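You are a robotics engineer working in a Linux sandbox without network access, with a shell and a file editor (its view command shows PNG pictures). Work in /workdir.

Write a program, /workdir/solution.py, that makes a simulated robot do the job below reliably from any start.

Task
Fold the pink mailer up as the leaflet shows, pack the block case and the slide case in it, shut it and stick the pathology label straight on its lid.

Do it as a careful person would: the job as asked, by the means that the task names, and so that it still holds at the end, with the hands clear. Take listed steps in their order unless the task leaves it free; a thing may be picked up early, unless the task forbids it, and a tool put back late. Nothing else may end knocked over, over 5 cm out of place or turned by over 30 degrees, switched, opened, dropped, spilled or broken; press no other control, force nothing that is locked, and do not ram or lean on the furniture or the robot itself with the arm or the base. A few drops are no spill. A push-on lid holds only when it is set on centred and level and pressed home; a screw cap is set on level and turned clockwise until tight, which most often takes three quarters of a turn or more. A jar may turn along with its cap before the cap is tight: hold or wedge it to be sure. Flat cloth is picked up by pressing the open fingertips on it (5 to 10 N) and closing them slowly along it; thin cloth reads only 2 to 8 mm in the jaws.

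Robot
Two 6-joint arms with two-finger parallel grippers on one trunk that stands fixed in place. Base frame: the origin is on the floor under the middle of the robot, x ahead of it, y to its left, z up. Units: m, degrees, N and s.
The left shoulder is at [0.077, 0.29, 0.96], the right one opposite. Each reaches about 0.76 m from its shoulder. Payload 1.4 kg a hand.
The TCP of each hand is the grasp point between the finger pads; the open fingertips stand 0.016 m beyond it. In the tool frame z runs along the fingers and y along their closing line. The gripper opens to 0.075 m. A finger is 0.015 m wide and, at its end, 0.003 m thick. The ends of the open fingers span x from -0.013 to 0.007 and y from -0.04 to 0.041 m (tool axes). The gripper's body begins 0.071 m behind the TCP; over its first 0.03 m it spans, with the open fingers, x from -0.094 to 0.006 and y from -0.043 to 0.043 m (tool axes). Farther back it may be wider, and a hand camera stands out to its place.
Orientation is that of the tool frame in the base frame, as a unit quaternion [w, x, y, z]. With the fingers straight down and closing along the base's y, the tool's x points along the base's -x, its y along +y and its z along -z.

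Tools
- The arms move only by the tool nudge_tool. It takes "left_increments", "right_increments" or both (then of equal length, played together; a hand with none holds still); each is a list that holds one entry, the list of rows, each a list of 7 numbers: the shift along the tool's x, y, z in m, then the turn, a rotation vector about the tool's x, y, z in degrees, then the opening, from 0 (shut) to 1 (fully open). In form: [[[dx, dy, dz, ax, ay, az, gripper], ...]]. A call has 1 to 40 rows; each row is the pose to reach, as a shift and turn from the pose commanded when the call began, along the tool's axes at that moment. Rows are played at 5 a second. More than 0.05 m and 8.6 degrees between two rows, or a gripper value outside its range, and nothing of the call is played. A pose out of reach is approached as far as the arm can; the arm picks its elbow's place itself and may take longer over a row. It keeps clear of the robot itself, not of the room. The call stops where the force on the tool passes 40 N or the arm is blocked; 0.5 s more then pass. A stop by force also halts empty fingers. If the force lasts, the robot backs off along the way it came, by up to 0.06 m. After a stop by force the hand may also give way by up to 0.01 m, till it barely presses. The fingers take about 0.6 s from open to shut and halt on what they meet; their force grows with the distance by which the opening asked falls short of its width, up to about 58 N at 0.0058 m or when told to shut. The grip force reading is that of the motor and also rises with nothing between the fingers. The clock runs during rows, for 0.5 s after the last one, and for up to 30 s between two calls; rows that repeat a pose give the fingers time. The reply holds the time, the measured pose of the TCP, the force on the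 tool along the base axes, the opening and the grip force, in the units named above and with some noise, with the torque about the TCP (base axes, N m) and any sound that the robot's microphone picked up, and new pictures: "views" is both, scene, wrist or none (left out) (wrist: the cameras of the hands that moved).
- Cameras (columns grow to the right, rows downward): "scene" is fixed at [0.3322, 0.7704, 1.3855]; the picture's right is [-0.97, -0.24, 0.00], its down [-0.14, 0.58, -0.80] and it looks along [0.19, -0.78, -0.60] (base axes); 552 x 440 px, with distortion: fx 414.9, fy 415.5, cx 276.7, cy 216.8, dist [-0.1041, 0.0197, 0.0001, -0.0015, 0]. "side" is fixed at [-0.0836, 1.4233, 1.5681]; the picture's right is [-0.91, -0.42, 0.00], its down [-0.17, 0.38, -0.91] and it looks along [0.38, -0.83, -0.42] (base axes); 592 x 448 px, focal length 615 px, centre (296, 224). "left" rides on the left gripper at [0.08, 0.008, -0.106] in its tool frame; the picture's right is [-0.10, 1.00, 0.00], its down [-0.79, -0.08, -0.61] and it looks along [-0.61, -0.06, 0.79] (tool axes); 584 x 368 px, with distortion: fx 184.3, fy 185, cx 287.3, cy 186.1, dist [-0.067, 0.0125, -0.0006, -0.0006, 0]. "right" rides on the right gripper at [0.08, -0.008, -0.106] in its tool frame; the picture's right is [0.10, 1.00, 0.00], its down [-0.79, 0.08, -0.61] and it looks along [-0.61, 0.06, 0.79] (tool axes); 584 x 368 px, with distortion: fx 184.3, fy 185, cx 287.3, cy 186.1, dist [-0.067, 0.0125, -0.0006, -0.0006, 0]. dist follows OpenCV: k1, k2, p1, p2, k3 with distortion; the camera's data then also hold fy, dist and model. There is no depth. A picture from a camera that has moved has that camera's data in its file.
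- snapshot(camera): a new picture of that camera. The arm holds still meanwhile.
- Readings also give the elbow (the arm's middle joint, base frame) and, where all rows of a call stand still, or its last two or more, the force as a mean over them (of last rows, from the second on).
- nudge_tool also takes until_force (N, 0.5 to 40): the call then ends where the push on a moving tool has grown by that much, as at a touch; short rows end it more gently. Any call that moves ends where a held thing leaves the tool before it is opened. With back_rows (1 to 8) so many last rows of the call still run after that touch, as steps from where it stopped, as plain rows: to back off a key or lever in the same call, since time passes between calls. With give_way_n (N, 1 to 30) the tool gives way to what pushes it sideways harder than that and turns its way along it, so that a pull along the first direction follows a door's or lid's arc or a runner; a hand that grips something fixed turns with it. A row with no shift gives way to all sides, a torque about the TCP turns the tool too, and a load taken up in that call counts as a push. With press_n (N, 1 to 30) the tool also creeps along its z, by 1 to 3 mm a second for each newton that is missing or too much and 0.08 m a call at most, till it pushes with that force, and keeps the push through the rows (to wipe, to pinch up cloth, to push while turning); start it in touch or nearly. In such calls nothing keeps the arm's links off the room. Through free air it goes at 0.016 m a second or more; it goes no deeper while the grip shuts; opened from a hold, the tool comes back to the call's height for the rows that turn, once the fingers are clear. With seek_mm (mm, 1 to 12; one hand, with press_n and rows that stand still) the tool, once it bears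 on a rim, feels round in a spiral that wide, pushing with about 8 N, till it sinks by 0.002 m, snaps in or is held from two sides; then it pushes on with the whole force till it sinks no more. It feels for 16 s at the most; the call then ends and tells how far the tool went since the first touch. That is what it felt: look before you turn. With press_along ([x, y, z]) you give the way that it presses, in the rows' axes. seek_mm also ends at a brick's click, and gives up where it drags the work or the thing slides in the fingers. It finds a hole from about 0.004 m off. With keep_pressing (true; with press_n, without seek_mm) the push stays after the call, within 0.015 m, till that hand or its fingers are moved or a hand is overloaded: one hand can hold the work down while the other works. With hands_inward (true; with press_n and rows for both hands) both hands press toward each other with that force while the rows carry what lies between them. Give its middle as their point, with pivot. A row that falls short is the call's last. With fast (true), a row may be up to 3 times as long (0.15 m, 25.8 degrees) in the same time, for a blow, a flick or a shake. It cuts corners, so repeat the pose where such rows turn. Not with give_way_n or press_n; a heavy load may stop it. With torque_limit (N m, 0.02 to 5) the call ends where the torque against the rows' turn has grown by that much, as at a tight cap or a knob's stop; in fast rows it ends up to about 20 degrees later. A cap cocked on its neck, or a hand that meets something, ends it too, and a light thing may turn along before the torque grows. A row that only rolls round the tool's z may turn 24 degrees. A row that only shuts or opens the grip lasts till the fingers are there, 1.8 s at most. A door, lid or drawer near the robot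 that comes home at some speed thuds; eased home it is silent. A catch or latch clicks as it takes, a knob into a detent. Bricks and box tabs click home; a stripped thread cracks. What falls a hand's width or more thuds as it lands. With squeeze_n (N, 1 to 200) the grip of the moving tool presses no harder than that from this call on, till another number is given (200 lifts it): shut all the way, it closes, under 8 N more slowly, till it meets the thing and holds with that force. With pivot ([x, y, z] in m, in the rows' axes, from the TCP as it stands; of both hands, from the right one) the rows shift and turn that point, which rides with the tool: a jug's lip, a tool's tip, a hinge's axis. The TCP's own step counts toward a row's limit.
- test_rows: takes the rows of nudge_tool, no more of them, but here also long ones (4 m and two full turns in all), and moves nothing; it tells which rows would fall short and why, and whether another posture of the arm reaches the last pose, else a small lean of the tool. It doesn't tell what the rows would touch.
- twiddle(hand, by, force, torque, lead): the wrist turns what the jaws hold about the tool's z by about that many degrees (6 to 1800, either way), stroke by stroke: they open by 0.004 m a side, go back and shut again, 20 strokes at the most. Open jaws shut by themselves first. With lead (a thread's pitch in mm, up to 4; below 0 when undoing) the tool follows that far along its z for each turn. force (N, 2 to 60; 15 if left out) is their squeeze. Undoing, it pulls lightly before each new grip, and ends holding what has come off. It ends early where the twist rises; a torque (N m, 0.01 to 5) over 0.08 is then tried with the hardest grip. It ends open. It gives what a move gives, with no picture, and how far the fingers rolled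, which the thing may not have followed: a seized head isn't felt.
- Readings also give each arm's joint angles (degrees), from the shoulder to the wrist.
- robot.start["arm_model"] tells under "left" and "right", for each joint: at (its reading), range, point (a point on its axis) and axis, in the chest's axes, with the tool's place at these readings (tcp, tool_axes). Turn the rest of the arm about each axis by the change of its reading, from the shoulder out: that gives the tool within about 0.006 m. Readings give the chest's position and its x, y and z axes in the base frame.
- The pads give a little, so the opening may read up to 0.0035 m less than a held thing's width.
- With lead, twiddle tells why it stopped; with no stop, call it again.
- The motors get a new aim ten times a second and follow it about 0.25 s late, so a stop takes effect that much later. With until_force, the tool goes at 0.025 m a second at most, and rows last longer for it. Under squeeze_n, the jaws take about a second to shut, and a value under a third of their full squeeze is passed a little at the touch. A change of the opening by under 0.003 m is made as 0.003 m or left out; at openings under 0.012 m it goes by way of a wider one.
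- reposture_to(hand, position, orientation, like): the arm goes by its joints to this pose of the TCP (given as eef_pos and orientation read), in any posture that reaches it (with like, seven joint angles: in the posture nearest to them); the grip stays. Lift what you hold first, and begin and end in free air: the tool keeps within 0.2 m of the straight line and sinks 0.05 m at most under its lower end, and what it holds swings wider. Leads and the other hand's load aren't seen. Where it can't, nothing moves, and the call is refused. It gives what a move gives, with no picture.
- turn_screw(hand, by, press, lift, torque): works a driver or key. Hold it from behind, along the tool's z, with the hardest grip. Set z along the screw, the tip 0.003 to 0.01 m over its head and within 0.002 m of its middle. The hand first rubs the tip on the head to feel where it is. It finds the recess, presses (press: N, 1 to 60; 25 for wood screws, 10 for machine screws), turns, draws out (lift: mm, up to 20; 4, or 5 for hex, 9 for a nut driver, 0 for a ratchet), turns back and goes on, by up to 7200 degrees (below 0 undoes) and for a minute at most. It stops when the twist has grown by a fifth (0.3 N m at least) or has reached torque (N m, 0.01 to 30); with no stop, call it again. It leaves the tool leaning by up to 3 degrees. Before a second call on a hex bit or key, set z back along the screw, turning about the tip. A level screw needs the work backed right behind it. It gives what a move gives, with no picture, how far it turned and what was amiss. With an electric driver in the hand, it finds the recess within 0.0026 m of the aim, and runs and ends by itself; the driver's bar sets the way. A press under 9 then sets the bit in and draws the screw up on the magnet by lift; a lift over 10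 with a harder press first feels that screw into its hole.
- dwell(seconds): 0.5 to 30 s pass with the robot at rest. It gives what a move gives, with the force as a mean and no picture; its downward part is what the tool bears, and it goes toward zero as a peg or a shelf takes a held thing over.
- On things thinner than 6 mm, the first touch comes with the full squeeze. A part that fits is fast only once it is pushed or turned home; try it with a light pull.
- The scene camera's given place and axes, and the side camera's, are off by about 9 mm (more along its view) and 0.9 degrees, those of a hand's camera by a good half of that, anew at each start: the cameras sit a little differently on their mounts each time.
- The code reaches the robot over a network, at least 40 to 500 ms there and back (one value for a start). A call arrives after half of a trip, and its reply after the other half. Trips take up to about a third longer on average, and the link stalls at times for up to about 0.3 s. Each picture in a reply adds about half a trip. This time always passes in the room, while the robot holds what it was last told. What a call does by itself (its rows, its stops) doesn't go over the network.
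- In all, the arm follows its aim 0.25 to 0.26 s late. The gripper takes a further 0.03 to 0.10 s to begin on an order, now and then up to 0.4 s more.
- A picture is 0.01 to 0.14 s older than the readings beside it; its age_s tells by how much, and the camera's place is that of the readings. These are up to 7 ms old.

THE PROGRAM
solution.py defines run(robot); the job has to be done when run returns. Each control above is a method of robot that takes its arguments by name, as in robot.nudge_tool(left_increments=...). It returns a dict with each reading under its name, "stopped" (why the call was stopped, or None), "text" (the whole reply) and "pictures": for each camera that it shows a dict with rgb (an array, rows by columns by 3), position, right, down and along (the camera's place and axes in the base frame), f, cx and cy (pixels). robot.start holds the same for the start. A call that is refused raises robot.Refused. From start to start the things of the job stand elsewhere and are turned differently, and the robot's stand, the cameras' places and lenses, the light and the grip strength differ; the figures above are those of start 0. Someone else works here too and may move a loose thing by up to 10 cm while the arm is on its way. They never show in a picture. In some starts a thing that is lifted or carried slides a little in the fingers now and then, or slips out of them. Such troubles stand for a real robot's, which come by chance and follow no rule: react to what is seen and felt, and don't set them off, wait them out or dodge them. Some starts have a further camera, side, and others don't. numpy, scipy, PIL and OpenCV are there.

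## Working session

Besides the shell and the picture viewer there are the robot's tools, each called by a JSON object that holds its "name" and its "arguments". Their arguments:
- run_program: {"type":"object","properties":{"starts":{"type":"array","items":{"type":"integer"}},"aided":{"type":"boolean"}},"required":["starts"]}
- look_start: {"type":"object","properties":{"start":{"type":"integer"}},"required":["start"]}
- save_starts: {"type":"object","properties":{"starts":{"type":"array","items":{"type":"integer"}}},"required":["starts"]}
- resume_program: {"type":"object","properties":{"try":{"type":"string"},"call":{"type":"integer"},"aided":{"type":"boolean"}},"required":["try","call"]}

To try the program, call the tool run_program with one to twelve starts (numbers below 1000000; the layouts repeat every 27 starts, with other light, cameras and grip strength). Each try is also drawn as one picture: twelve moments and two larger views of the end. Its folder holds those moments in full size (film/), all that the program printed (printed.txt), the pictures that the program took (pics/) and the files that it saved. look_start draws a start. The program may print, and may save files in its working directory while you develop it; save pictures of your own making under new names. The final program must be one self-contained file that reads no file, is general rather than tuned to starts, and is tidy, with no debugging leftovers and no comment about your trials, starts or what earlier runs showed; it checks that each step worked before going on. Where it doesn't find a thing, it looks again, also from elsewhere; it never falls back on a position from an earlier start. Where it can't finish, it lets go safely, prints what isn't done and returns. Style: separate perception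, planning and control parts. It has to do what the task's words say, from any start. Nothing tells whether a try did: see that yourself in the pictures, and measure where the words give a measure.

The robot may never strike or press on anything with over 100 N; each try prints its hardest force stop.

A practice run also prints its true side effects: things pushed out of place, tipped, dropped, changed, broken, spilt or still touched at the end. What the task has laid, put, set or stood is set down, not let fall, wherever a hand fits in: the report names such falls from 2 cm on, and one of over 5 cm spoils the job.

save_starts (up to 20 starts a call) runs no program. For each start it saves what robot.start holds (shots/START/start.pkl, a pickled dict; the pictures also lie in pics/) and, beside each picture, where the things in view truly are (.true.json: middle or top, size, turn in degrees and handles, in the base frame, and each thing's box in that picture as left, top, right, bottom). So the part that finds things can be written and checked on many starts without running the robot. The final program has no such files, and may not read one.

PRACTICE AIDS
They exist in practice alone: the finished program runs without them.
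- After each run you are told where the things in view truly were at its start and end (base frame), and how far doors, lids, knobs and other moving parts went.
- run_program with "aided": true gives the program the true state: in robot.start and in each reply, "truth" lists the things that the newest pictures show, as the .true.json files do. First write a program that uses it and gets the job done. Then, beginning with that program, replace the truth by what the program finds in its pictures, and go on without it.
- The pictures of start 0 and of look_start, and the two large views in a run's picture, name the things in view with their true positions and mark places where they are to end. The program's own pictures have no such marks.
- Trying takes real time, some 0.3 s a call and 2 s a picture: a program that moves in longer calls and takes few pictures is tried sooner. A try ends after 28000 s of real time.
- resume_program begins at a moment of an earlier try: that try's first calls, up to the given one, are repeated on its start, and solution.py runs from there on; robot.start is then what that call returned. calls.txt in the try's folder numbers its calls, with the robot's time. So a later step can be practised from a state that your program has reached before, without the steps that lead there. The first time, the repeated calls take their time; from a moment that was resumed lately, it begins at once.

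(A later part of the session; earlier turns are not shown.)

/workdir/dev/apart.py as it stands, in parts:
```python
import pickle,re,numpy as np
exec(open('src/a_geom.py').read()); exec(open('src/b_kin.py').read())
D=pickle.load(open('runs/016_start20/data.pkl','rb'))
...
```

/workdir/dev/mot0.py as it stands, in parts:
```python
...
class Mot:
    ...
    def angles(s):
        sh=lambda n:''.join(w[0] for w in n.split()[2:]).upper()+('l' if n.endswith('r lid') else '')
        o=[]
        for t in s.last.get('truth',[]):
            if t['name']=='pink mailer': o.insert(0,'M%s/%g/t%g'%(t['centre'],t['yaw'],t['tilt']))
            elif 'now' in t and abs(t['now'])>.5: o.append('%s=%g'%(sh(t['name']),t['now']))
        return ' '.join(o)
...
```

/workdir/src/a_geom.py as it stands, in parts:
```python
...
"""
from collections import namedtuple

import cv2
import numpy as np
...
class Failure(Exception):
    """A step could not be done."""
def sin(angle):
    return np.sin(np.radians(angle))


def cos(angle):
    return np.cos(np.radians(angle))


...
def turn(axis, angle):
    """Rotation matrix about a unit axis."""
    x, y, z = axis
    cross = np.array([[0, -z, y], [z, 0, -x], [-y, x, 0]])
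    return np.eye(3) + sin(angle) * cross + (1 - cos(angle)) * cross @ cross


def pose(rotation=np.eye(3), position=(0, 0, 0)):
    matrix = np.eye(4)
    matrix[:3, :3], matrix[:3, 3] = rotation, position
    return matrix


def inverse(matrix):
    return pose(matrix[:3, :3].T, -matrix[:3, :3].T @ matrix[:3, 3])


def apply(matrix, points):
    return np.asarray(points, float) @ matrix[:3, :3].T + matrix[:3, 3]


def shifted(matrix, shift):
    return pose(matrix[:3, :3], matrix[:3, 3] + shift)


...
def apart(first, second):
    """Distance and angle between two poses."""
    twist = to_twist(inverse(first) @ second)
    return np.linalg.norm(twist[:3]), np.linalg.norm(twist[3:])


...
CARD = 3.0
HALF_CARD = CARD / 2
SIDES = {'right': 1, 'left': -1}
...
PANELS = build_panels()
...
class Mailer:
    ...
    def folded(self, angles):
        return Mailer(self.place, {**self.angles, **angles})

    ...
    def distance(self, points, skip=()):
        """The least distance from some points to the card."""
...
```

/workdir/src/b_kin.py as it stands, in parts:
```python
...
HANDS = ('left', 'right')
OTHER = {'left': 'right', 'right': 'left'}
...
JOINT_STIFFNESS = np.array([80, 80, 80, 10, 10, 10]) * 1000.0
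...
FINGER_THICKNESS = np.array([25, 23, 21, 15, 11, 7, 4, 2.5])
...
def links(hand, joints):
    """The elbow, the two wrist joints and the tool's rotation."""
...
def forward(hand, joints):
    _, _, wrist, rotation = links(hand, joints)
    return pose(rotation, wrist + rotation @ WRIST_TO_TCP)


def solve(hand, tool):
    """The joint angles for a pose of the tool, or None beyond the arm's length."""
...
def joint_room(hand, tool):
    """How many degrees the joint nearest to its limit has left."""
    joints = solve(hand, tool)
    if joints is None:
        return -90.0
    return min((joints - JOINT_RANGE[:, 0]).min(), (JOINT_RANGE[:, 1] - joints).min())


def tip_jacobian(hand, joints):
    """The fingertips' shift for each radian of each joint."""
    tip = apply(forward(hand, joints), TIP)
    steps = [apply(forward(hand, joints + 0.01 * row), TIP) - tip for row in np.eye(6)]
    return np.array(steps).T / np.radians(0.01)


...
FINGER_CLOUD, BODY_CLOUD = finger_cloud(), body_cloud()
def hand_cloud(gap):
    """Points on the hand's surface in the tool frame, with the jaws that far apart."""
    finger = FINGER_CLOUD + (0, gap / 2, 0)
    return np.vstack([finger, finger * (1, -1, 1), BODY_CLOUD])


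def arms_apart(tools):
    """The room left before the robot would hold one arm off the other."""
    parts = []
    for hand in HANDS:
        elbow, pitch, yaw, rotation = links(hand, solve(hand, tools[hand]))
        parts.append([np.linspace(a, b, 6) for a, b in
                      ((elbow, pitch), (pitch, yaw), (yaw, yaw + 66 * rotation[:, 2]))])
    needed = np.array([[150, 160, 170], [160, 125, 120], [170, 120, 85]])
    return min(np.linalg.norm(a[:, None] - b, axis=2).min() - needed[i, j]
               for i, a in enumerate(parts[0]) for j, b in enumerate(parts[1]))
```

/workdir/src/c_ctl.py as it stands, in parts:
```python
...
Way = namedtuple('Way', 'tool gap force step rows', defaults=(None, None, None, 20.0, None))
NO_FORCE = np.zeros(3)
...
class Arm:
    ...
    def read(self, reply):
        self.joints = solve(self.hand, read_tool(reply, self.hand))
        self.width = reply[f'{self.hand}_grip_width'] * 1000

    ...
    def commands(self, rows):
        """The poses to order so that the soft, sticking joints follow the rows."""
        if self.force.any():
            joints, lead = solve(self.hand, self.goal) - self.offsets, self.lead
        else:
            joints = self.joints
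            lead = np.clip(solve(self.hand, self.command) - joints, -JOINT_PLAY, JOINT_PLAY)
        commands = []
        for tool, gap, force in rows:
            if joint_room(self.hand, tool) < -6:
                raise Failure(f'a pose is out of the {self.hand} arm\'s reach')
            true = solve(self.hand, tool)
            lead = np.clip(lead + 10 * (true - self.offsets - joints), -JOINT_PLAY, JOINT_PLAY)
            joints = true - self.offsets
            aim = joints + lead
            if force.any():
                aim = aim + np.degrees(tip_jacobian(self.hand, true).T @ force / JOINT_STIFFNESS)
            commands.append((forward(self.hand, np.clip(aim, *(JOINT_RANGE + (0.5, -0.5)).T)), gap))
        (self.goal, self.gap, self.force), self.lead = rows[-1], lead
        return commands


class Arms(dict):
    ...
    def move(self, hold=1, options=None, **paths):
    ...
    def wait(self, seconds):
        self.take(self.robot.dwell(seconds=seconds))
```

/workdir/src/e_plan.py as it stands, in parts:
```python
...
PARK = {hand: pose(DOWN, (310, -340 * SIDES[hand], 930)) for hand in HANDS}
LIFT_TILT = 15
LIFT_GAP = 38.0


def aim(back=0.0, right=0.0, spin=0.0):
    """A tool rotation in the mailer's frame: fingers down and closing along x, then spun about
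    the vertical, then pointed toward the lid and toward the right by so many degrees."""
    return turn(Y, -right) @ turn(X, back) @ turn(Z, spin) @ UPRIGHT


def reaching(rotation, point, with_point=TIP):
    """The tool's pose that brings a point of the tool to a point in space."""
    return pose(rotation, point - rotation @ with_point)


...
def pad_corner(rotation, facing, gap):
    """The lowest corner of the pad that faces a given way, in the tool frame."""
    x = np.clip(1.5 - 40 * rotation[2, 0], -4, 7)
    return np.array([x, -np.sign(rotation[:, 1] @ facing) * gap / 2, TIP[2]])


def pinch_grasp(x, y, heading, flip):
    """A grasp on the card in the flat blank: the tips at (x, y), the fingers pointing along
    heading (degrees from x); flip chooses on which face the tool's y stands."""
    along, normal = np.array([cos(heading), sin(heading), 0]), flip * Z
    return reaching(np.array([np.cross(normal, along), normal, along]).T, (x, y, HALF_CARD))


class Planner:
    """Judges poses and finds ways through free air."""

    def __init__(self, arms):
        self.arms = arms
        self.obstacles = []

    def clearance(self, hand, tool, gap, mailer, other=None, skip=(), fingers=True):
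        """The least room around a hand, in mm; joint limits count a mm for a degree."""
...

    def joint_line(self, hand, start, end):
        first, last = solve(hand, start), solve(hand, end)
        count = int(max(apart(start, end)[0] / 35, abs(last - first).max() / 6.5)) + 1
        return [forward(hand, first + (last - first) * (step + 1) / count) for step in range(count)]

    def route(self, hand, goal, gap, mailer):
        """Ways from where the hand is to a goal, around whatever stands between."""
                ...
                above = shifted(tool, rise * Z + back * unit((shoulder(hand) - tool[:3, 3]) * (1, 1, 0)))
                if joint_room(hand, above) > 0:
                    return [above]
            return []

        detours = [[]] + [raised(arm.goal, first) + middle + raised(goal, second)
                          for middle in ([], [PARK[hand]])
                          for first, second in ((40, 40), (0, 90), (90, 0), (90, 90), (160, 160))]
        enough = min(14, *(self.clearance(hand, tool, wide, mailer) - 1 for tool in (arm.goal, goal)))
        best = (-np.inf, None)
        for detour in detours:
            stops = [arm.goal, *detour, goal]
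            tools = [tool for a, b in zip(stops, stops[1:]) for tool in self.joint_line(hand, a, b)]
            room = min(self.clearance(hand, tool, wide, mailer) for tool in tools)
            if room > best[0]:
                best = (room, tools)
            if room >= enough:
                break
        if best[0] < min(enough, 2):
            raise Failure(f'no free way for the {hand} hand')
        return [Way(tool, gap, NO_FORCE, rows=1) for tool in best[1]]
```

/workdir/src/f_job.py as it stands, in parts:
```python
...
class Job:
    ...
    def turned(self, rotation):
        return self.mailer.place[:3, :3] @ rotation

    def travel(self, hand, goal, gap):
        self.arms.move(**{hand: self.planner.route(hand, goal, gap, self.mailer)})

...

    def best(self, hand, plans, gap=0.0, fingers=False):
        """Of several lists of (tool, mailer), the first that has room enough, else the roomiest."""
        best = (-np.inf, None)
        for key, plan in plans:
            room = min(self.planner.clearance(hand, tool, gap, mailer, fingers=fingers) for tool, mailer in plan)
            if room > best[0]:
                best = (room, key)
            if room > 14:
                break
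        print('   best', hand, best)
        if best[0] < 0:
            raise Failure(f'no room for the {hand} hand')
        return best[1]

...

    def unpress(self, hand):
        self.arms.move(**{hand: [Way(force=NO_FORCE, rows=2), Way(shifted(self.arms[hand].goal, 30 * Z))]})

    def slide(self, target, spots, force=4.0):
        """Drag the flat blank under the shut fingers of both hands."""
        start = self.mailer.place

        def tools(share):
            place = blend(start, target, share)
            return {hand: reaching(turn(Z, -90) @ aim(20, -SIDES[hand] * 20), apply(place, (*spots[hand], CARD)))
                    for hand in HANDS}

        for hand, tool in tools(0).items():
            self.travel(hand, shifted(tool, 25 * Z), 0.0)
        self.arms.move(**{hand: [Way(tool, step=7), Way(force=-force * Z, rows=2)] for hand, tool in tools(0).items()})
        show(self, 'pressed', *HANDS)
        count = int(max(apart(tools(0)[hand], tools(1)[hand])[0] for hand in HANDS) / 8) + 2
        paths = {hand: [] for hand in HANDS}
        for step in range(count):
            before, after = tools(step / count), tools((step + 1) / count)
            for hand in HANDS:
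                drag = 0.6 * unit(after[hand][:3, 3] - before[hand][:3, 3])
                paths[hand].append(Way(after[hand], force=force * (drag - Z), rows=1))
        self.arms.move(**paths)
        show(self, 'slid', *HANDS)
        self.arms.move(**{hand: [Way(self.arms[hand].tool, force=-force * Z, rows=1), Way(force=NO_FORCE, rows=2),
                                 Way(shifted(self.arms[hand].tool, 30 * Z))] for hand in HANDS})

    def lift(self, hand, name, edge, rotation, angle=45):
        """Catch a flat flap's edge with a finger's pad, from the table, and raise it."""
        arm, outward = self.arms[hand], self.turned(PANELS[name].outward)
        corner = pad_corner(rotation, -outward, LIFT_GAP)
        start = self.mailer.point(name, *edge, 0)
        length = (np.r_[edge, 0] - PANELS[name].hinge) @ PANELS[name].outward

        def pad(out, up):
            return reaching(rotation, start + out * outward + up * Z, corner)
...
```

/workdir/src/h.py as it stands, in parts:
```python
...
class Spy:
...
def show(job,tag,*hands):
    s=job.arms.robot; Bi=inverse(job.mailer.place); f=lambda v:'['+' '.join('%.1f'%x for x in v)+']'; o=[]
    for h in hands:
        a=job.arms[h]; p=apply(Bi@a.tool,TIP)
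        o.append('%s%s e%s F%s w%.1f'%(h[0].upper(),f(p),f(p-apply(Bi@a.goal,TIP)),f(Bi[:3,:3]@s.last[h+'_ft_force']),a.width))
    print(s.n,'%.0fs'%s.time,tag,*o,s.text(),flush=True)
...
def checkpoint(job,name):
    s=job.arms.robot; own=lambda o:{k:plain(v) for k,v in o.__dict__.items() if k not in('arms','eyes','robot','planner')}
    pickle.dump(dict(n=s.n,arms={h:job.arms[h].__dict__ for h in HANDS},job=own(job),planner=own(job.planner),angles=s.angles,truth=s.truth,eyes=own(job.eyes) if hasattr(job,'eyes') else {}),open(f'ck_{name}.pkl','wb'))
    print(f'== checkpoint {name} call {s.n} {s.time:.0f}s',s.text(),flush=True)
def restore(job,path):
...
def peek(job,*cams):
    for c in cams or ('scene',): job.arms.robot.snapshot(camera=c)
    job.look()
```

```bash
cd /workdir && python3 - <<'EOF'
s=open('src/b_kin.py').read()
a=s.index('def arms_apart')
s=s[:a]+'''def arm_spheres(hand, tool):
    """Centres and radii of spheres that stand for the forearm, the wrist and its motor."""
    joints = solve(hand, tool)
    _, pitch, yaw, _ = links(hand, joints)
    swing = turn(Z, SIDES[hand] * joints[0])
    forearm = pose(swing @ turn(Y, joints[1] + joints[2] - 90), pitch)
    wrist = pose(swing @ turn(Y, joints[1:4].sum() - 180), yaw)
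    return (np.vstack([apply(forearm, np.linspace((-180, 0, 28), (23, 0, -5), 7)),
                       apply(wrist, [(66, 0, -17), (73, 0, 8), (-10, 0, -5), (-10, 0, 30)])]),
            np.array([46] * 7 + [31] * 4))


def arms_apart(tools):
    """The room left before the robot would hold one arm off the other."""
    (left, radii), (right, _) = (arm_spheres(hand, tools[hand]) for hand in HANDS)
    return (np.linalg.norm(left[:, None] - right, axis=2) - radii[:, None] - radii).min()


def yielding(hand, joints, force):
    """How far the joints give way when the fingertips exert a force."""
    return np.degrees(tip_jacobian(hand, joints).T @ force / JOINT_STIFFNESS)

'''
open('src/b_kin.py','w').write(s)
s=open('src/c_ctl.py').read()
s=s.replace("aim = aim + np.degrees(tip_jacobian(self.hand, true).T @ force / JOINT_STIFFNESS)","aim = aim + yielding(self.hand, true, force)")
open('src/c_ctl.py','w').write(s)

s=open('src/e_plan.py').read()
a=s.index('class Planner'); b=s.index('    def joint_line')
s=s[:a]+'''class Stance:
    """A hand's pose, with what is needed to judge the room around it."""

    def __init__(self, hand, tool, gap=0.0, force=NO_FORCE):
        self.hand, self.tool, self.gap, self.force = hand, tool, gap, force
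        self.joint_room = joint_room(hand, tool)
        if self.joint_room < -6:
            return
        joints = solve(hand, tool)
        self.command = forward(hand, joints + yielding(hand, joints, force)) if force.any() else tool
        self.joint_room = min(self.joint_room, joint_room(hand, self.command))
        self.cloud = apply(tool, hand_cloud(gap))
        self.centres, self.radii = arm_spheres(hand, tool)

    def room_beside(self, other):
        if min(self.joint_room, other.joint_room) < -6:
            return -50.0
        room = arms_apart({self.hand: self.command, other.hand: other.command}) - 6
        if apart(self.tool, other.tool)[0] > 450:
            return room
        for first, second in ((self, other), (other, self)):
            tree = cKDTree(first.cloud)
            room = min(room, (tree.query(second.centres)[0] - second.radii).min())
        return min(room, tree.query(self.cloud, distance_upper_bound=60)[0].min() - 8, 50)


class Planner:
    """Judges poses and finds ways through free air."""

    def __init__(self, arms):
        self.arms = arms
        self.obstacles = []

    def stance(self, hand):
        arm = self.arms[hand]
        return Stance(hand, arm.goal, arm.gap, arm.force)

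    def room(self, stance, mailer, other=None, touching=None):
        """The least room around a hand, in mm. The fingers may touch the panels named."""
        if stance.joint_room < -6:
            return stance.joint_room - 20
        cloud, fingers = stance.cloud, 2 * len(FINGER_CLOUD)
        rooms = [3 * stance.joint_room, np.maximum(cloud[:, 0] - TRUNK_FRONT, cloud[:, 2] - 990).min(),
                 mailer.distance(stance.centres[-6:]) - 25]
        if touching is None:
            rooms += [cloud[:, 2].min() - mailer.place[2, 3], mailer.distance(cloud)]
        else:
            rooms += [cloud[fingers:, 2].min() - mailer.place[2, 3], mailer.distance(cloud[fingers:]),
                      2 * mailer.distance(cloud[:fingers][SHANK], touching) + 3]
        for place, half_size in self.obstacles:
            rooms.append((abs(apply(inverse(place), cloud)) - half_size).max(1).min())
        rooms.append(stance.room_beside(other or self.stance(OTHER[stance.hand])))
        self.why = np.round(rooms)
        return min(rooms)

    def choose(self, options, trial, enough=14):
        """The first option with room enough in all that trial yields for it, else the roomiest."""
        best = (-np.inf, None)
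        for option in options:
            least = np.inf
            for index, room in enumerate(trial(*option)):
                if room < least: why = index, self.why
                least = min(least, room)
                if least <= best[0]:
                    break
            else:
                best = (least, option, why)
            if best[0] >= enough:
                break
        print('   choose %.0f' % best[0], *best[1:])
        if best[0] < 0:
            raise Failure('there is no room for the hands')
        return best[1]

'''+s[b:]
s=s.replace('''        enough = min(14, *(self.clearance(hand, tool, wide, mailer) - 1 for tool in (arm.goal, goal)))
''','''        other = self.stance(OTHER[hand])

        def room_at(tool):
            return self.room(Stance(hand, tool, wide), mailer, other)

        enough = min(14, room_at(arm.goal) - 1, room_at(goal) - 1)
''')
s=s.replace("room = min(self.clearance(hand, tool, wide, mailer) for tool in tools)","room = min(map(room_at, tools))")
s=s.replace("LIFT_TILT = 15\nLIFT_GAP = 38.0\n","TRUNK_FRONT = 135\nSHANK = np.tile(FINGER_CLOUD[:, 2] < 2, 2)\nLIFT_TILT = 12\nLIFT_GAP = 42.0\nCREASE_MOMENT = 1.45\n")
s=s.replace('''def pinch_grasp(''','''def crease_moment(name):
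    """The moment in N mm that it takes to fold a crease."""
    _, _, (x, y, _), outline = PANELS[name]
    return CREASE_MOMENT * np.ptp(outline @ (y, -x))


class Swing:
    """The way of a finger's pad that folds a flap up from the flat, about its crease."""

    def __init__(self, mailer, name, edge, rotation):
        self.mailer, self.name = mailer, name
        self.rotation = mailer.place[:3, :3] @ rotation
        self.outward = mailer.place[:3, :3] @ PANELS[name].outward
        self.corner = pad_corner(self.rotation, -self.outward, LIFT_GAP)
        self.length = (np.r_[edge, 0] - PANELS[name].hinge) @ PANELS[name].outward
        self.foot = apply(mailer.place, (*edge, 0)) - self.length * self.outward
        self.moment = crease_moment(name)

    def tool(self, out, up, aside=0.0):
        point = self.foot + out * self.outward + up * Z + aside * self.mailer.place[:3, 0]
        return reaching(self.rotation, point, self.corner)

    def pad(self, tool):
        """How far out from the crease, and how high, the pad stands."""
        offset = apply(tool, self.corner) - self.foot
        return offset @ self.outward, offset[2]

    def way(self, radius, angle, inward=0.0, aside=0.0, step=6.0, load=1.0):
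        """The pad on the flap's underside, folding it and pushing toward the crease."""
        along, across = cos(angle) * self.outward + sin(angle) * Z, cos(angle) * Z - sin(angle) * self.outward
        tool = self.tool(radius * cos(angle) + HALF_CARD * sin(angle),
                         HALF_CARD + radius * sin(angle) - HALF_CARD * cos(angle), aside)
        return Way(tool, force=load * self.moment / radius * across - inward * along, step=step)

    def stance(self, hand, radius, angle, inward=0.0, aside=0.0):
        way = self.way(radius, angle, inward, aside)
        return Stance(hand, way.tool, LIFT_GAP, way.force), self.mailer.folded({self.name: angle})


def pinch_grasp(''')
open('src/e_plan.py','w').write(s)

s=open('src/f_job.py').read()
a=s.index('    def best(self'); b=s.index('    def unpress')
s=s[:a]+'''    def pressing(self, hand, x, y, force, back, inward):
        """The stance in which the shut fingers hold the mailer down."""
        tool = reaching(self.turned(aim(back, -SIDES[hand] * inward)), apply(self.mailer.place, (x, y, CARD)))
        return Stance(hand, tool, 0.0, -force * Z)

    def press(self, stance):
        self.travel(stance.hand, shifted(stance.tool, 20 * Z), 0.0)
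        self.arms.move(**{stance.hand: [Way(stance.tool, step=7), Way(force=stance.force, rows=3)]})

'''+s[b:]
a=s.index('    def lift(self')
s=s[:a]+'''    def catch(self, hand, swing):
        """Set a finger's pad against a flat flap's edge, from the table, and raise the flap on it."""
        arm, length = self.arms[hand], swing.length
        push = max(3.5, 2.2 * swing.moment / length)
        self.travel(hand, swing.tool(length + 7, 18), LIFT_GAP)
        self.arms.move(**{hand: [Way(swing.tool(length + 7, 5), step=8), Way(swing.tool(length + 7, -8), step=4)]})
        out, table = swing.pad(arm.tool)
        swing.foot = swing.foot + table * Z
        self.arms.move(**{hand: [
            Way(swing.tool(out, 0), force=-Z, rows=1), Way(swing.tool(length - 2, 0), step=3),
            Way(force=-push * swing.outward - 1.5 * Z, rows=3),
            swing.way(length - 2, 2, push)._replace(rows=6),
            swing.way(length - 2, 10, push, step=3), swing.way(length - 2, 20, push, step=4)]})
        out, up = swing.pad(arm.tool)
        print('   table %.1f r %.1f a %.1f' % (table, np.hypot(out, up) - length, np.degrees(np.arctan2(up, out))))
        return push

    def overfold(self, hand, swing, angle, seconds, aside=0.0):
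        push = self.catch(hand, swing)
        length, radius = swing.length, swing.length - 14
        self.arms.move(**{hand: [swing.way(length - 3, 32, push / 2, step=4), swing.way(radius, 52, step=4)] + [
            swing.way(radius, a, aside=aside * min(1, (a - 52) / 45)) for a in np.linspace(70, angle, 6)]})
        peek(self, hand); show(self, 'folded', hand)
        self.arms.wait(seconds)
        back = [swing.way(radius, a, aside=aside, step=10, load=load) for a, load in ((135, 0.6), (105, 0.2), (75, 0))]
        self.arms.move(**{hand: back + [Way(shifted(back[-1].tool, 45 * Z))]})
        peek(self, hand); show(self, 'released', hand)

    def front_wall(self):
        swing = Swing(self.mailer, 'front', (24, -114.5), aim(LIFT_TILT, 0, 90))

        def trial(x, back, inward):
            holder = self.pressing('left', x, 28, 20, back, inward)
            for radius, angle, push, aside in ((63, 0, 8, 0), (49, 52, 0, 0), (49, 100, 0, 34), (49, 155, 0, 34)):
                pusher, mailer = swing.stance('right', radius, angle, push, aside)
                yield self.planner.room(pusher, mailer, holder, ('front',))
                yield self.planner.room(holder, mailer, pusher, ('floor', 'back', 'left outer'))

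        x, back, inward = self.planner.choose(product((-42, -55), (0, 12, -12), (35, 45, 25)), trial)
        self.press(self.pressing('left', x, 28, 20, back, inward))
        self.overfold('right', swing, 155, 6, 34)
'''
open('src/f_job.py','w').write(s)
s=open('src/a_geom.py').read()
s=s.replace("from collections import namedtuple\n","from collections import namedtuple\nfrom itertools import product\n")
open('src/a_geom.py','w').write(s)
EOF
cat > dev/m1.py <<'EOF'
def run(robot):
    job=Job(Spy(robot)); restore(job,'019_start20/ck_slid')
    job.front_wall(); checkpoint(job,'front')
EOF
./mk dev/m1.py && AP=15 python3 dev/fake.py 20 | tail -12
```

```text
   choose 15 (-42, 0, 45) (0, array([149., 104.,  15.,  70.,  40.,  62.,  23.]))
   table -8.0 r -1.5 a 19.9
16 23s folded R[58.0 12.8 19.9] e[-0.0 -0.0 0.0] F[0.4 0.4 0.0] w42.0 M(408 65 2|-90 t0) 
19 32s released R[58.0 -45.1 89.8] e[-0.0 0.0 0.0] F[0.4 0.4 0.0] w42.0 M(408 65 2|-90 t0) 
== checkpoint front call 19 32s M(408 65 2|-90 t0) 
```

{"name": "resume_program", "arguments": {"try": "019_start20", "call": 9, "aided": true}}

```text
start 20: the program ran to its end; ended at 54 s after 10 calls; force stops 0; side effects: post box is still touched; picture: runs/025_start20/film.png
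truly, at the start (base frame, m): pink mailer middle [0.389, 0.033, 0.741], turned -87.0 degrees; block case middle [0.563, -0.236, 0.758], turned -87.0 degrees; pink mailer inside top [0.393, 0.034, 0.743], turned -87.0 degrees; slide case middle [0.491, -0.24, 0.757], turned -87.0 degrees; pathology label middle [0.664, -0.231, 0.823], turned -87.0 degrees; pink mailer front wall middle [0.306, 0.029, 0.741], turned to 0.0 degrees (shut 90.0, open 0.0); pink mailer left front ear middle [0.303, 0.132, 0.741], turned to -0.0 degrees (shut 90.0, open 0.0); pink mailer right front ear middle [0.312, -0.073, 0.741], turned to -0.0 degrees (shut 90.0, open 0.0); pink mailer left outer wall middle [0.384, 0.148, 0.741], turned to -0.0 degrees (shut 90.0, open 0.0); pink mailer right outer wall middle [0.395, -0.081, 0.741], turned to -0.0 degrees (shut 90.0, open 0.0); pink mailer right inner wall middle [0.398, -0.15, 0.741], turned to -0.0 degrees (shut 90.0, open 0.0); pink mailer left wall top middle [0.382, 0.183, 0.741], turned to -0.0 degrees (shut 90.0, open 0.0); pink mailer right wall top middle [0.396, -0.116, 0.741], turned to -0.0 degrees (shut 90.0, open 0.0); pink mailer back wall middle [0.472, 0.037, 0.741], turned to -0.0 degrees (shut 90.0, open 0.0); pink mailer left inner wall middle [0.38, 0.217, 0.741], turned to -0.0 degrees (shut 90.0, open 0.0); pink mailer left back ear middle [0.466, 0.14, 0.741], turned to 0.0 degrees (shut 90.0, open 0.0)
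truly, at the end (base frame, m): pink mailer middle [0.413, 0.065, 0.741], turned -88.0 degrees; block case middle [0.563, -0.236, 0.758], turned -87.0 degrees; pink mailer inside top [0.417, 0.066, 0.743], turned -88.0 degrees; slide case middle [0.491, -0.24, 0.757], turned -87.0 degrees; pathology label middle [0.664, -0.231, 0.823], turned -87.0 degrees; pink mailer left outer wall middle [0.409, 0.18, 0.742], turned to 0.1 degrees (shut 90.0, open 0.0); pink mailer left back ear middle [0.491, 0.171, 0.742], turned to 0.0 degrees (shut 90.0, open 0.0); pink mailer back wall middle [0.496, 0.068, 0.742], turned to 0.0 degrees (shut 90.0, open 0.0); pink mailer left wall top middle [0.408, 0.215, 0.742], turned to 0.0 degrees (shut 90.0, open 0.0); pink mailer left front ear middle [0.328, 0.165, 0.742], turned to 0.0 degrees (shut 90.0, open 0.0); pink mailer front wall middle [0.331, 0.063, 0.742], turned to -0.0 degrees (shut 90.0, open 0.0); pink mailer right front ear middle [0.335, -0.04, 0.742], turned to 0.0 degrees (shut 90.0, open 0.0); pink mailer left inner wall middle [0.407, 0.249, 0.742], turned to -0.0 degrees (shut 90.0, open 0.0); pink mailer right outer wall middle [0.417, -0.05, 0.742], turned to 0.1 degrees (shut 90.0, open 0.0); pink mailer left lid wing middle [0.574, 0.166, 0.742], turned to 0.0 degrees (shut 90.0, open 0.0); pink mailer lid middle [0.578, 0.071, 0.742], turned to -0.0 degrees (shut 90.0, open 0.0)
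truly, parts that move: pink mailer front wall turns from 90 (shut) to 0 (open) degrees: 0 at the start, 0 to 0 on the way, -0 at the end; pink mailer left front ear turns from 90 (shut) to 0 (open) degrees: -0 at the start, -0 to -0 on the way, 0 at the end; pink mailer right front ear turns from 90 (shut) to 0 (open) degrees: -0 at the start, -0 to -0 on the way, 0 at the end; pink mailer left outer wall turns from 90 (shut) to 0 (open) degrees: -0 at the start, -0 to 0.1 on the way, 0.1 at the end; pink mailer right outer wall turns from 90 (shut) to 0 (open) degrees: -0 at the start, -0 to 0.1 on the way, 0.1 at the end; pink mailer right inner wall turns from 90 (shut) to 0 (open) degrees: -0 at the start, -0 to -0 on the way, -0 at the end; pink mailer left wall top turns from 90 (shut) to 0 (open) degrees: -0 at the start, -0 to -0 on the way, 0 at the end; pink mailer right wall top turns from 90 (shut) to 0 (open) degrees: -0 at the start, -0 to 0.1 on the way, 0.1 at the end
   choose 15 (-42, 0, 45) (0, array([149., 104.,  15.,  70.,  40.,  62.,  23.]))
   table -0.7 r -25.0 a 78.4
16 43s folded R[54.9 10.2 15.7] e[-3.3 4.4 -11.6] F[2.2 -1.7 0.3] w42.0 M(413 65 1|-88 t0) 
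19 54s released R[56.3 -51.7 96.6] e[0.1 0.4 -0.6] F[0.4 0.8 0.4] w42.0 M(413 65 1|-88 t0) 
== checkpoint front call 19 54s M(413 65 1|-88 t0)
```

```bash
cd /workdir && python3 - <<'EOF'
s=open('src/f_job.py').read()
a=s.index('    def overfold(self')
s=s[:a]+'''    def overfold(self, hand, swing, angle, seconds, aside=0.0):
        push = self.catch(hand, swing)
        length, radius = swing.length, swing.length - 14
        self.arms.move(**{hand: [swing.way(length - 3, 32, push / 2, step=4), swing.way(radius - 3, 52, step=4),
                                 swing.way(radius - 3, 60, aside=aside, step=12)] + [
            swing.way(radius, a, aside=aside) for a in np.linspace(75, angle, 6)]})
        peek(self, hand); show(self, 'folded', hand)
        self.arms.wait(seconds)
        back = [swing.way(radius, a, aside=aside, step=10, load=load) for a, load in ((135, 0.6), (105, 0.2), (75, 0))]
        self.arms.move(**{hand: back + [Way(shifted(back[-1].tool, 45 * Z))]})
        peek(self, hand); show(self, 'released', hand)

    def front_wall(self):
        swing = Swing(self.mailer, 'front', (-24, -114.5), aim(LIFT_TILT, 0, 90))

        def trial(x, back, inward):
            holder = self.pressing('left', x, 22, 20, back, inward)
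            for radius, angle, push, aside in ((63, 0, 8, 0), (46, 52, 0, 0), (49, 100, 0, 82), (49, 155, 0, 82)):
                pusher, mailer = swing.stance('right', radius, angle, push, aside)
                yield self.planner.room(pusher, mailer, holder, ('front',))
                yield self.planner.room(holder, mailer, pusher, ('floor', 'back', 'left outer'))

        x, back, inward = self.planner.choose(product((-36, -45), (0, -12, -24, 12), (35, 45, 25)), trial)
        self.press(self.pressing('left', x, 22, 20, back, inward))
        self.overfold('right', swing, 155, 6, 82)
'''
open('src/f_job.py','w').write(s)
EOF
./mk dev/m1.py && AP=15 python3 dev/fake.py 20 | tail -12
```

```text
   choose 2 (-45, -12, 45) (2, array([ 94., 138.,  15., 106.,  40.,  59.,   2.]))
   table -8.0 r -1.5 a 19.9
16 25s folded R[58.0 12.8 19.9] e[0.0 -0.0 0.0] F[0.4 0.4 0.0] w42.0 M(408 65 2|-90 t0) 
19 34s released R[58.0 -45.1 89.8] e[-0.0 0.0 0.0] F[0.4 0.4 0.0] w42.0 M(408 65 2|-90 t0) 
== checkpoint front call 19 34s M(408 65 2|-90 t0) 
```

```bash
cd /workdir && python3 - <<'EOF'
s=open('src/f_job.py').read()
s=s.replace('''    def pressing(self, hand, x, y, force, back, inward):
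        """The stance in which the shut fingers hold the mailer down."""
        tool = reaching(self.turned(aim(back, -SIDES[hand] * inward)), apply(self.mailer.place, (x, y, CARD)))''','''    def pressing(self, hand, x, y, force, back, inward, spin):
        """The stance in which the shut fingers hold the mailer down."""
        rotation = self.turned(aim(back, -SIDES[hand] * inward, SIDES[hand] * spin))
        tool = reaching(rotation, apply(self.mailer.place, (x, y, CARD)))''')
s=s.replace('''        def trial(x, back, inward):
            holder = self.pressing('left', x, 22, 20, back, inward)''','''        def trial(*lean):
            holder = self.pressing('left', -36, 22, 20, *lean)''')
s=s.replace('''        x, back, inward = self.planner.choose(product((-36, -45), (0, -12, -24, 12), (35, 45, 25)), trial)
        self.press(self.pressing('left', x, 22, 20, back, inward))''','''        lean = self.planner.choose(product((0, -12, -24, 12), (35, 25, 45), (90, 60, 0)), trial)
        self.press(self.pressing('left', -36, 22, 20, *lean))''')
open('src/f_job.py','w').write(s)
EOF
./mk dev/m1.py && AP=15 python3 dev/fake.py 20 | tail -12
```

```text
   choose -1 (-24, 35, 0) (1, array([ 20., 254.,  15.,   2.,  -1.,  20.,  31.]))Traceback (most recent call last):
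  File "/workdir/dev/fake.py", line 35, in <module>
    G['FAKE']=f; G['run'](f)
                 ~~~~~~~~^^^
  File "solution.py", line 805, in run
    job.front_wall(); checkpoint(job,'front')
    ~~~~~~~~~~~~~~^^
  File "solution.py", line 741, in front_wall
    lean = self.planner.choose(product((0, -12, -24, 12), (35, 25, 45), (90, 60, 0)), trial)
  File "solution.py", line 596, in choose
    raise Failure('there is no room for the hands')
sol.Failure: there is no room for the hands
```

{"name": "resume_program", "arguments": {"try": "019_start20", "call": 9, "aided": true}}

```text
start 20: the program crashed; ended at 21 s after 0 calls; force stops 0; side effects: none; picture: runs/026_start20/film.png
truly, at the start (base frame, m): pink mailer middle [0.389, 0.033, 0.741], turned -87.0 degrees; block case middle [0.563, -0.236, 0.758], turned -87.0 degrees; pink mailer inside top [0.393, 0.034, 0.743], turned -87.0 degrees; slide case middle [0.491, -0.24, 0.757], turned -87.0 degrees; pathology label middle [0.664, -0.231, 0.823], turned -87.0 degrees; pink mailer front wall middle [0.306, 0.029, 0.741], turned to 0.0 degrees (shut 90.0, open 0.0); pink mailer left front ear middle [0.303, 0.132, 0.741], turned to -0.0 degrees (shut 90.0, open 0.0); pink mailer right front ear middle [0.312, -0.073, 0.741], turned to -0.0 degrees (shut 90.0, open 0.0); pink mailer left outer wall middle [0.384, 0.148, 0.741], turned to -0.0 degrees (shut 90.0, open 0.0); pink mailer right outer wall middle [0.395, -0.081, 0.741], turned to -0.0 degrees (shut 90.0, open 0.0); pink mailer right inner wall middle [0.398, -0.15, 0.741], turned to -0.0 degrees (shut 90.0, open 0.0); pink mailer left wall top middle [0.382, 0.183, 0.741], turned to -0.0 degrees (shut 90.0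, open 0.0); pink mailer right wall top middle [0.396, -0.116, 0.741], turned to -0.0 degrees (shut 90.0, open 0.0); pink mailer back wall middle [0.472, 0.037, 0.741], turned to -0.0 degrees (shut 90.0, open 0.0); pink mailer left inner wall middle [0.38, 0.217, 0.741], turned to -0.0 degrees (shut 90.0, open 0.0); pink mailer left back ear middle [0.466, 0.14, 0.741], turned to 0.0 degrees (shut 90.0, open 0.0)
truly, at the end (base frame, m): pink mailer middle [0.408, 0.065, 0.742], turned -90.0 degrees; block case middle [0.563, -0.236, 0.758], turned -87.0 degrees; pink mailer inside top [0.412, 0.065, 0.743], turned -90.0 degrees; slide case middle [0.491, -0.24, 0.757], turned -87.0 degrees; pathology label middle [0.664, -0.231, 0.823], turned -87.0 degrees; pink mailer left outer wall middle [0.409, 0.18, 0.741], turned to -0.0 degrees (shut 90.0, open 0.0); pink mailer left wall top middle [0.409, 0.215, 0.742], turned to 0.0 degrees (shut 90.0, open 0.0); pink mailer left inner wall middle [0.409, 0.249, 0.742], turned to 0.0 degrees (shut 90.0, open 0.0); pink mailer left front ear middle [0.327, 0.168, 0.742], turned to 0.0 degrees (shut 90.0, open 0.0); pink mailer left back ear middle [0.49, 0.167, 0.742], turned to 0.0 degrees (shut 90.0, open 0.0); pink mailer front wall middle [0.325, 0.066, 0.742], turned to 0.0 degrees (shut 90.0, open 0.0); pink mailer back wall middle [0.491, 0.064, 0.741], turned to -0.0 degrees (shut 90.0, open 0.0); pink mailer left lid wing middle [0.573, 0.159, 0.742], turned to 0.0 degrees (shut 90.0, open 0.0); pink mailer lid middle [0.572, 0.064, 0.741], turned to 0.0 degrees (shut 90.0, open 0.0); pink mailer right outer wall middle [0.407, -0.05, 0.741], turned to -0.0 degrees (shut 90.0, open 0.0); pink mailer right front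 ear middle [0.325, -0.037, 0.742], turned to 0.0 degrees (shut 90.0, open 0.0)
truly, parts that move: pink mailer front wall turns from 90 (shut) to 0 (open) degrees: 0 at the start, 0 to 0 on the way, 0 at the end; pink mailer left front ear turns from 90 (shut) to 0 (open) degrees: -0 at the start, -0 to -0 on the way, 0 at the end; pink mailer right front ear turns from 90 (shut) to 0 (open) degrees: -0 at the start, -0 to -0 on the way, 0 at the end; pink mailer left outer wall turns from 90 (shut) to 0 (open) degrees: -0 at the start, -0 to -0 on the way, -0 at the end; pink mailer right outer wall turns from 90 (shut) to 0 (open) degrees: -0 at the start, -0 to -0 on the way, -0 at the end; pink mailer right inner wall turns from 90 (shut) to 0 (open) degrees: -0 at the start, -0 to -0 on the way, -0 at the end; pink mailer left wall top turns from 90 (shut) to 0 (open) degrees: -0 at the start, -0 to -0 on the way, 0 at the end; pink mailer right wall top turns from 90 (shut) to 0 (open) degrees: -0 at the start, -0 to -0 on the way, -0 at the end
   choose -1 (-24, 35, 0) (1, array([ 20., 254.,  15.,   2.,  -1.,  20.,  31.]))
Traceback (most recent call last):
  File "solution.py", line 805, in run
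    job.front_wall(); checkpoint(job,'front')
    ~~~~~~~~~~~~~~^^
  File "solution.py", line 741, in front_wall
    lean = self.planner.choose(product((0, -12, -24, 12), (35, 25, 45), (90, 60, 0)), trial)
  File "solution.py", line 596, in choose
    raise Failure('there is no room for the hands')
<run_path>.Failure: there is no room for the hands
```

```bash
cd /workdir && python3 - <<'EOF'
s=open('src/e_plan.py').read()
a=s.index('class Swing'); b=s.index('def pinch_grasp')
s=s[:a]+'''class Swing:
    """The way of a fingertip that folds a flap lying on the table about its crease.

    With open jaws the outer finger's pad works, with shut jaws the leading face."""

    def __init__(self, mailer, name, edge, rotation, gap):
        self.mailer, self.name, self.gap = mailer, name, gap
        self.rotation = mailer.place[:3, :3] @ rotation
        self.outward = mailer.place[:3, :3] @ PANELS[name].outward
        self.corner = pad_corner(self.rotation, -self.outward, gap or -2 * FINGER_THICKNESS[-1])
        self.length = (np.r_[edge, 0] - PANELS[name].hinge) @ PANELS[name].outward
        self.foot = apply(mailer.place, (*edge, 0)) - self.length * self.outward
        self.moment = crease_moment(name)

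    def tool(self, out, up):
        return reaching(self.rotation, self.foot + out * self.outward + up * Z, self.corner)

    def tip(self, tool):
        """How far out from the crease, and how high, the fingertip stands."""
        offset = apply(tool, self.corner) - self.foot
        return offset @ self.outward, offset[2]

    def way(self, radius, angle, inward=0.0, load=1.0, step=6.0):
        """The tip on the flap's underside, folding it and pushing toward the crease."""
        along, across = cos(angle) * self.outward + sin(angle) * Z, cos(angle) * Z - sin(angle) * self.outward
        tool = self.tool(radius * cos(angle) + HALF_CARD * sin(angle),
                         HALF_CARD + radius * sin(angle) - HALF_CARD * cos(angle))
        return Way(tool, force=load * self.moment / radius * across - inward * along, step=step)

    def stance(self, hand, radius, angle, inward=0.0):
        way = self.way(radius, angle, inward)
        return Stance(hand, way.tool, self.gap, way.force), self.mailer.folded({self.name: angle})


'''+s[b:]
open('src/e_plan.py','w').write(s)
s=open('src/f_job.py').read()
a=s.index('    def pressing(self'); b=s.index('    def slide')
s=s[:a]+'''    def hold_down(self, hand, spots, force, works):
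        """Press the mailer on the table with shut fingers, clear of the work of the other hand.

        works gives, for each of its options, the other hand's stances with the mailer's shapes and
        the panels touched. Returns the option that leaves room."""
        def pressing(spot, back, inward, spin):
            rotation = self.turned(aim(back, -SIDES[hand] * inward, SIDES[hand] * spin))
            return Stance(hand, reaching(rotation, apply(self.mailer.place, (*spot, CARD))), 0.0, -force * Z)

        def trial(option, *posture):
            holder = pressing(*posture)
            for worker, mailer, touched in works[option]:
                yield self.planner.room(worker, mailer, holder, touched)
                yield self.planner.room(holder, mailer, worker, FLAT_HELD)

        option, *posture = self.planner.choose(
            product(works, spots, (0, 15, -15), (30, 42, 18), (0, 45, 90)), trial)
        holder, arm = pressing(*posture), self.arms[hand]
        if arm.force.any():
            if apart(arm.goal, holder.tool) < (6, 6):
                return option
            self.let_up(hand)
        self.travel(hand, shifted(holder.tool, 18 * Z), 0.0,
                    then=[Way(holder.tool, step=7), Way(force=holder.force, rows=3)])
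        return option

    def let_up(self, hand):
        self.arms.move(hold=0, **{hand: [Way(force=NO_FORCE, rows=2), Way(shifted(self.arms[hand].goal, 25 * Z))]})

'''+s[b:]
s=s.replace('''    def travel(self, hand, goal, gap):
        self.arms.move(**{hand: self.planner.route(hand, goal, gap, self.mailer)})''','''    def travel(self, hand, goal, gap, then=()):
        self.arms.move(**{hand: self.planner.route(hand, goal, gap, self.mailer) + [*then]})''')
a=s.index('    def catch(self')
s=s[:a]+'''    def raise_flap(self, hand, name, edge, rotation, spots, force):
        """Catch a flat flap's edge with a finger's pad, from the table, and bend the flap up."""
        swing = Swing(self.mailer, name, edge, rotation, LIFT_GAP)
        arm, length = self.arms[hand], swing.length
        push = max(3.5, 2.2 * swing.moment / length)
        self.hold_down(OTHER[hand], spots, force, {None: [
            (*swing.stance(hand, *at), (name,)) for at in ((length, 0, push), (length - 8, 52))]})
        self.travel(hand, swing.tool(length + 7, 18), LIFT_GAP,
                    then=[Way(swing.tool(length + 7, 5), step=8), Way(swing.tool(length + 7, -8), step=4)])
        out, table = swing.tip(arm.tool)
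        swing.foot = swing.foot + table * Z
        self.arms.move(**{hand: [
            Way(swing.tool(out, 0), force=-Z, rows=1), Way(swing.tool(length - 2, 0), step=3),
            Way(force=-push * swing.outward - 1.5 * Z, rows=3),
            swing.way(length - 2, 2, push)._replace(rows=6),
            swing.way(length - 2, 10, push, step=3), swing.way(length - 2, 20, push, step=4)]})
        out, up = swing.tip(arm.tool)
        print('   table %.1f r %.1f a %.1f' % (table, np.hypot(out, up) - length, np.degrees(np.arctan2(up, out))))
        self.arms.move(**{hand: [
            swing.way(length - 3, 32, push / 2, step=5), swing.way(length - 10, 52, step=5), Way(rows=2),
            swing.way(length - 4, 30, load=0, step=10), Way(swing.tool(length + 10, 0.4 * length)),
            Way(swing.tool(length + 10, 0.5 * length + 25))]})
        peek(self, hand); show(self, 'raised', hand)

    def push_over(self, hand, name, edge, rotations, spots, force, angle, seconds):
        """Fold a raised flap so far beyond upright that it springs back to about upright."""
        start = self.mailer.angles[name]
        swings = [Swing(self.mailer, name, edge, rotation, 0.0) for rotation in rotations]
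        radius = swings[0].length - 14
        swing = self.hold_down(OTHER[hand], spots, force, {swing: [
            (*swing.stance(hand, radius, a), (name,)) for a in (angle, 100, max(start, 60))] for swing in swings})
        outside, low = swing.length * cos(start) + 12, max(radius * sin(start) - 8, 6)
        self.travel(hand, swing.tool(outside, swing.length * sin(start) + 15), 0.0, then=[
            Way(swing.tool(outside, low), step=10),
            *(swing.way(radius, a) for a in np.linspace(start + 8, angle, 8))])
        peek(self, hand); show(self, 'folded', hand)
        self.arms.wait(seconds)
        back = [swing.way(radius, a, step=10, load=load) for a, load in ((135, 0.6), (105, 0.2), (72, 0))]
        self.arms.move(**{hand: back + [Way(shifted(back[-1].tool, 35 * Z))]})
        peek(self, hand); show(self, 'released', hand)

    def front_wall(self):
        self.raise_flap('right', 'front', (24, -114.5), aim(LIFT_TILT, 0, 90), [(5, 18)], 20)
        checkpoint(self, 'raised')
        self.push_over('right', 'front', (52, -114.5), [aim(25, -10, 90), aim(15, -10, 90)], [(-55, 30)], 20, 155, 6)
'''
open('src/f_job.py','w').write(s)
s=open('src/e_plan.py').read()
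s=s.replace("TRUNK_FRONT = 135\n","TRUNK_FRONT = 115\nFLAT_HELD = ('floor', 'left outer', 'right outer')\n")
s=s.replace("print('   choose %.0f' % best[0], *best[1:])","print('   choose %.0f' % best[0], [o for o in best[1] if not hasattr(o, 'tool')], best[2])")
open('src/e_plan.py','w').write(s)
EOF
./mk dev/m1.py && AP=15 python3 dev/fake.py 20 | tail -12
```

```text
   choose 8 [None, (5, 18), -15, 42, 45] (2, array([122., 152.,  15., 113.,  40.,  83.,   8.]))
   table -8.0 r -1.5 a 19.9
   !! arms apart 11
14 19s raised R[24.0 -104.0 52.9] e[0.0 0.0 0.0] F[0.4 0.4 0.0] w42.0 M(408 65 2|-90 t0) 
== checkpoint raised call 14 19s M(408 65 2|-90 t0) 
   choose 15 [(-55, 30), 0, 30, 0] (0, array([219., 165.,  15.,  72.,  40.,  61.,  37.]))
18 32s folded R[46.4 -10.0 23.5] e[-0.0 0.0 0.0] F[0.4 0.4 0.0] w2.0 M(408 65 2|-90 t0) 
21 41s released R[46.4 -70.3 82.6] e[-0.0 0.0 0.0] F[0.4 0.4 0.0] w2.0 M(408 65 2|-90 t0) 
== checkpoint front call 21 41s M(408 65 2|-90 t0) 
```

{"name": "resume_program", "arguments": {"try": "019_start20", "call": 9, "aided": true}}

```text
start 20: the program crashed; ended at 34 s after 3 calls; force stops 0; side effects: post box is still touched; post box front is still touched; picture: runs/027_start20/film.png
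truly, at the start (base frame, m): pink mailer middle [0.389, 0.033, 0.741], turned -87.0 degrees; block case middle [0.563, -0.236, 0.758], turned -87.0 degrees; pink mailer inside top [0.393, 0.034, 0.743], turned -87.0 degrees; slide case middle [0.491, -0.24, 0.757], turned -87.0 degrees; pathology label middle [0.664, -0.231, 0.823], turned -87.0 degrees; pink mailer front wall middle [0.306, 0.029, 0.741], turned to 0.0 degrees (shut 90.0, open 0.0); pink mailer left front ear middle [0.303, 0.132, 0.741], turned to -0.0 degrees (shut 90.0, open 0.0); pink mailer right front ear middle [0.312, -0.073, 0.741], turned to -0.0 degrees (shut 90.0, open 0.0); pink mailer left outer wall middle [0.384, 0.148, 0.741], turned to -0.0 degrees (shut 90.0, open 0.0); pink mailer right outer wall middle [0.395, -0.081, 0.741], turned to -0.0 degrees (shut 90.0, open 0.0); pink mailer right inner wall middle [0.398, -0.15, 0.741], turned to -0.0 degrees (shut 90.0, open 0.0); pink mailer left wall top middle [0.382, 0.183, 0.741], turned to -0.0 degrees (shut 90.0, open 0.0); pink mailer right wall top middle [0.396, -0.116, 0.741], turned to -0.0 degrees (shut 90.0, open 0.0); pink mailer back wall middle [0.472, 0.037, 0.741], turned to -0.0 degrees (shut 90.0, open 0.0); pink mailer left inner wall middle [0.38, 0.217, 0.741], turned to -0.0 degrees (shut 90.0, open 0.0); pink mailer left back ear middle [0.466, 0.14, 0.741], turned to 0.0 degrees (shut 90.0, open 0.0)
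truly, at the end (base frame, m): pink mailer middle [0.407, 0.065, 0.741], turned -90.0 degrees; block case middle [0.563, -0.236, 0.758], turned -87.0 degrees; pink mailer inside top [0.411, 0.065, 0.743], turned -90.0 degrees; slide case middle [0.491, -0.24, 0.757], turned -87.0 degrees; pathology label middle [0.664, -0.231, 0.823], turned -87.0 degrees; pink mailer front wall middle [0.325, 0.065, 0.742], turned to 1.0 degrees (shut 90.0, open 0.0); pink mailer back wall middle [0.49, 0.064, 0.741], turned to 0.0 degrees (shut 90.0, open 0.0); pink mailer right front ear middle [0.325, -0.037, 0.742], turned to 0.0 degrees (shut 90.0, open 0.0); pink mailer left outer wall middle [0.408, 0.18, 0.741], turned to 0.0 degrees (shut 90.0, open 0.0); pink mailer left back ear middle [0.49, 0.167, 0.742], turned to 0.0 degrees (shut 90.0, open 0.0); pink mailer right outer wall middle [0.406, -0.05, 0.741], turned to 0.0 degrees (shut 90.0, open 0.0); pink mailer right back ear middle [0.488, -0.039, 0.742], turned to 0.0 degrees (shut 90.0, open 0.0); pink mailer left front ear middle [0.327, 0.168, 0.742], turned to 0.0 degrees (shut 90.0, open 0.0); pink mailer lid middle [0.572, 0.063, 0.741], turned to -0.0 degrees (shut 90.0, open 0.0); pink mailer left wall top middle [0.409, 0.215, 0.742], turned to 0.0 degrees (shut 90.0, open 0.0); pink mailer right wall top middle [0.406, -0.085, 0.742], turned to 0.0 degrees (shut 90.0, open 0.0)
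truly, parts that move: pink mailer front wall turns from 90 (shut) to 0 (open) degrees: 0 at the start, 0 to 1 on the way, 1 at the end; pink mailer left front ear turns from 90 (shut) to 0 (open) degrees: -0 at the start, -0 to -0 on the way, 0 at the end; pink mailer right front ear turns from 90 (shut) to 0 (open) degrees: -0 at the start, -0 to -0 on the way, 0 at the end; pink mailer left outer wall turns from 90 (shut) to 0 (open) degrees: -0 at the start, -0 to -0 on the way, 0 at the end; pink mailer right outer wall turns from 90 (shut) to 0 (open) degrees: -0 at the start, -0 to -0 on the way, 0 at the end; pink mailer right inner wall turns from 90 (shut) to 0 (open) degrees: -0 at the start, -0 to -0 on the way, -0 at the end; pink mailer left wall top turns from 90 (shut) to 0 (open) degrees: -0 at the start, -0 to -0 on the way, 0 at the end; pink mailer right wall top turns from 90 (shut) to 0 (open) degrees: -0 at the start, -0 to -0 on the way, 0 at the end
   choose 8 [None, (5, 18), -15, 42, 45] (2, array([122., 152.,  15., 113.,  40.,  83.,   8.]))
   >> 12 right hand out of reach, approached as far as the arm can: row 16 (row 16: the arm would meet the other arm; short by 0.005 m and 0.0 degrees)
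Traceback (most recent call last):
  File "solution.py", line 826, in run
    job.front_wall(); checkpoint(job,'front')
    ~~~~~~~~~~~~~~^^
  File "solution.py", line 762, in front_wall
    self.raise_flap('right', 'front', (24, -114.5), aim(LIFT_TILT, 0, 90), [(5, 18)], 20)
    ~~~~~~~~~~~~~~~^^^^^^^^^^^^^^^^^^^^^^^^^^^^^^^^^^^^^^^^^^^^^^^^^^^^^^^^^^^^^^^^^^^^^^
  File "solution.py", line 731, in raise_flap
    self.arms.move(**{hand: [
    ~~~~~~~~~~~~~~^^^^^^^^^^^
  File "solution.py", line 418, in move
    self.play({hand: rows[hand][first:first + 40] for hand in rows}, options or {})
    ~~~~~~~~~^^^^^^^^^^^^^^^^^^^^^^^^^^^^^^^^^^^^^^^^^^^^^^^^^^^^^^^^^^^^^^^^^^^^^^
  File "solution.py", line 430, in play
    raise Failure(f'a move was cut short: {reply["stopped"] or "out of reach"}')
<run_path>.Failure: a move was cut short: out of reach
```

```bash
cd /workdir && python3 -c "
import cv2
im=cv2.imread('runs/027_start20/film.png'); cv2.imwrite('v/a.png',im[600:])"; tail -4 runs/027_start20/calls.txt; ls runs/027_start20 runs/027_start20/pics
```

```text
9 20.7 s snapshot
10 25.4 s nudge_tool
11 30.1 s nudge_tool
12 34.1 s nudge_tool
runs/027_start20:
calls.txt
film
film.png
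pics
printed.txt
solution.py

runs/027_start20/pics:
014_scene.json
014_scene.png
```

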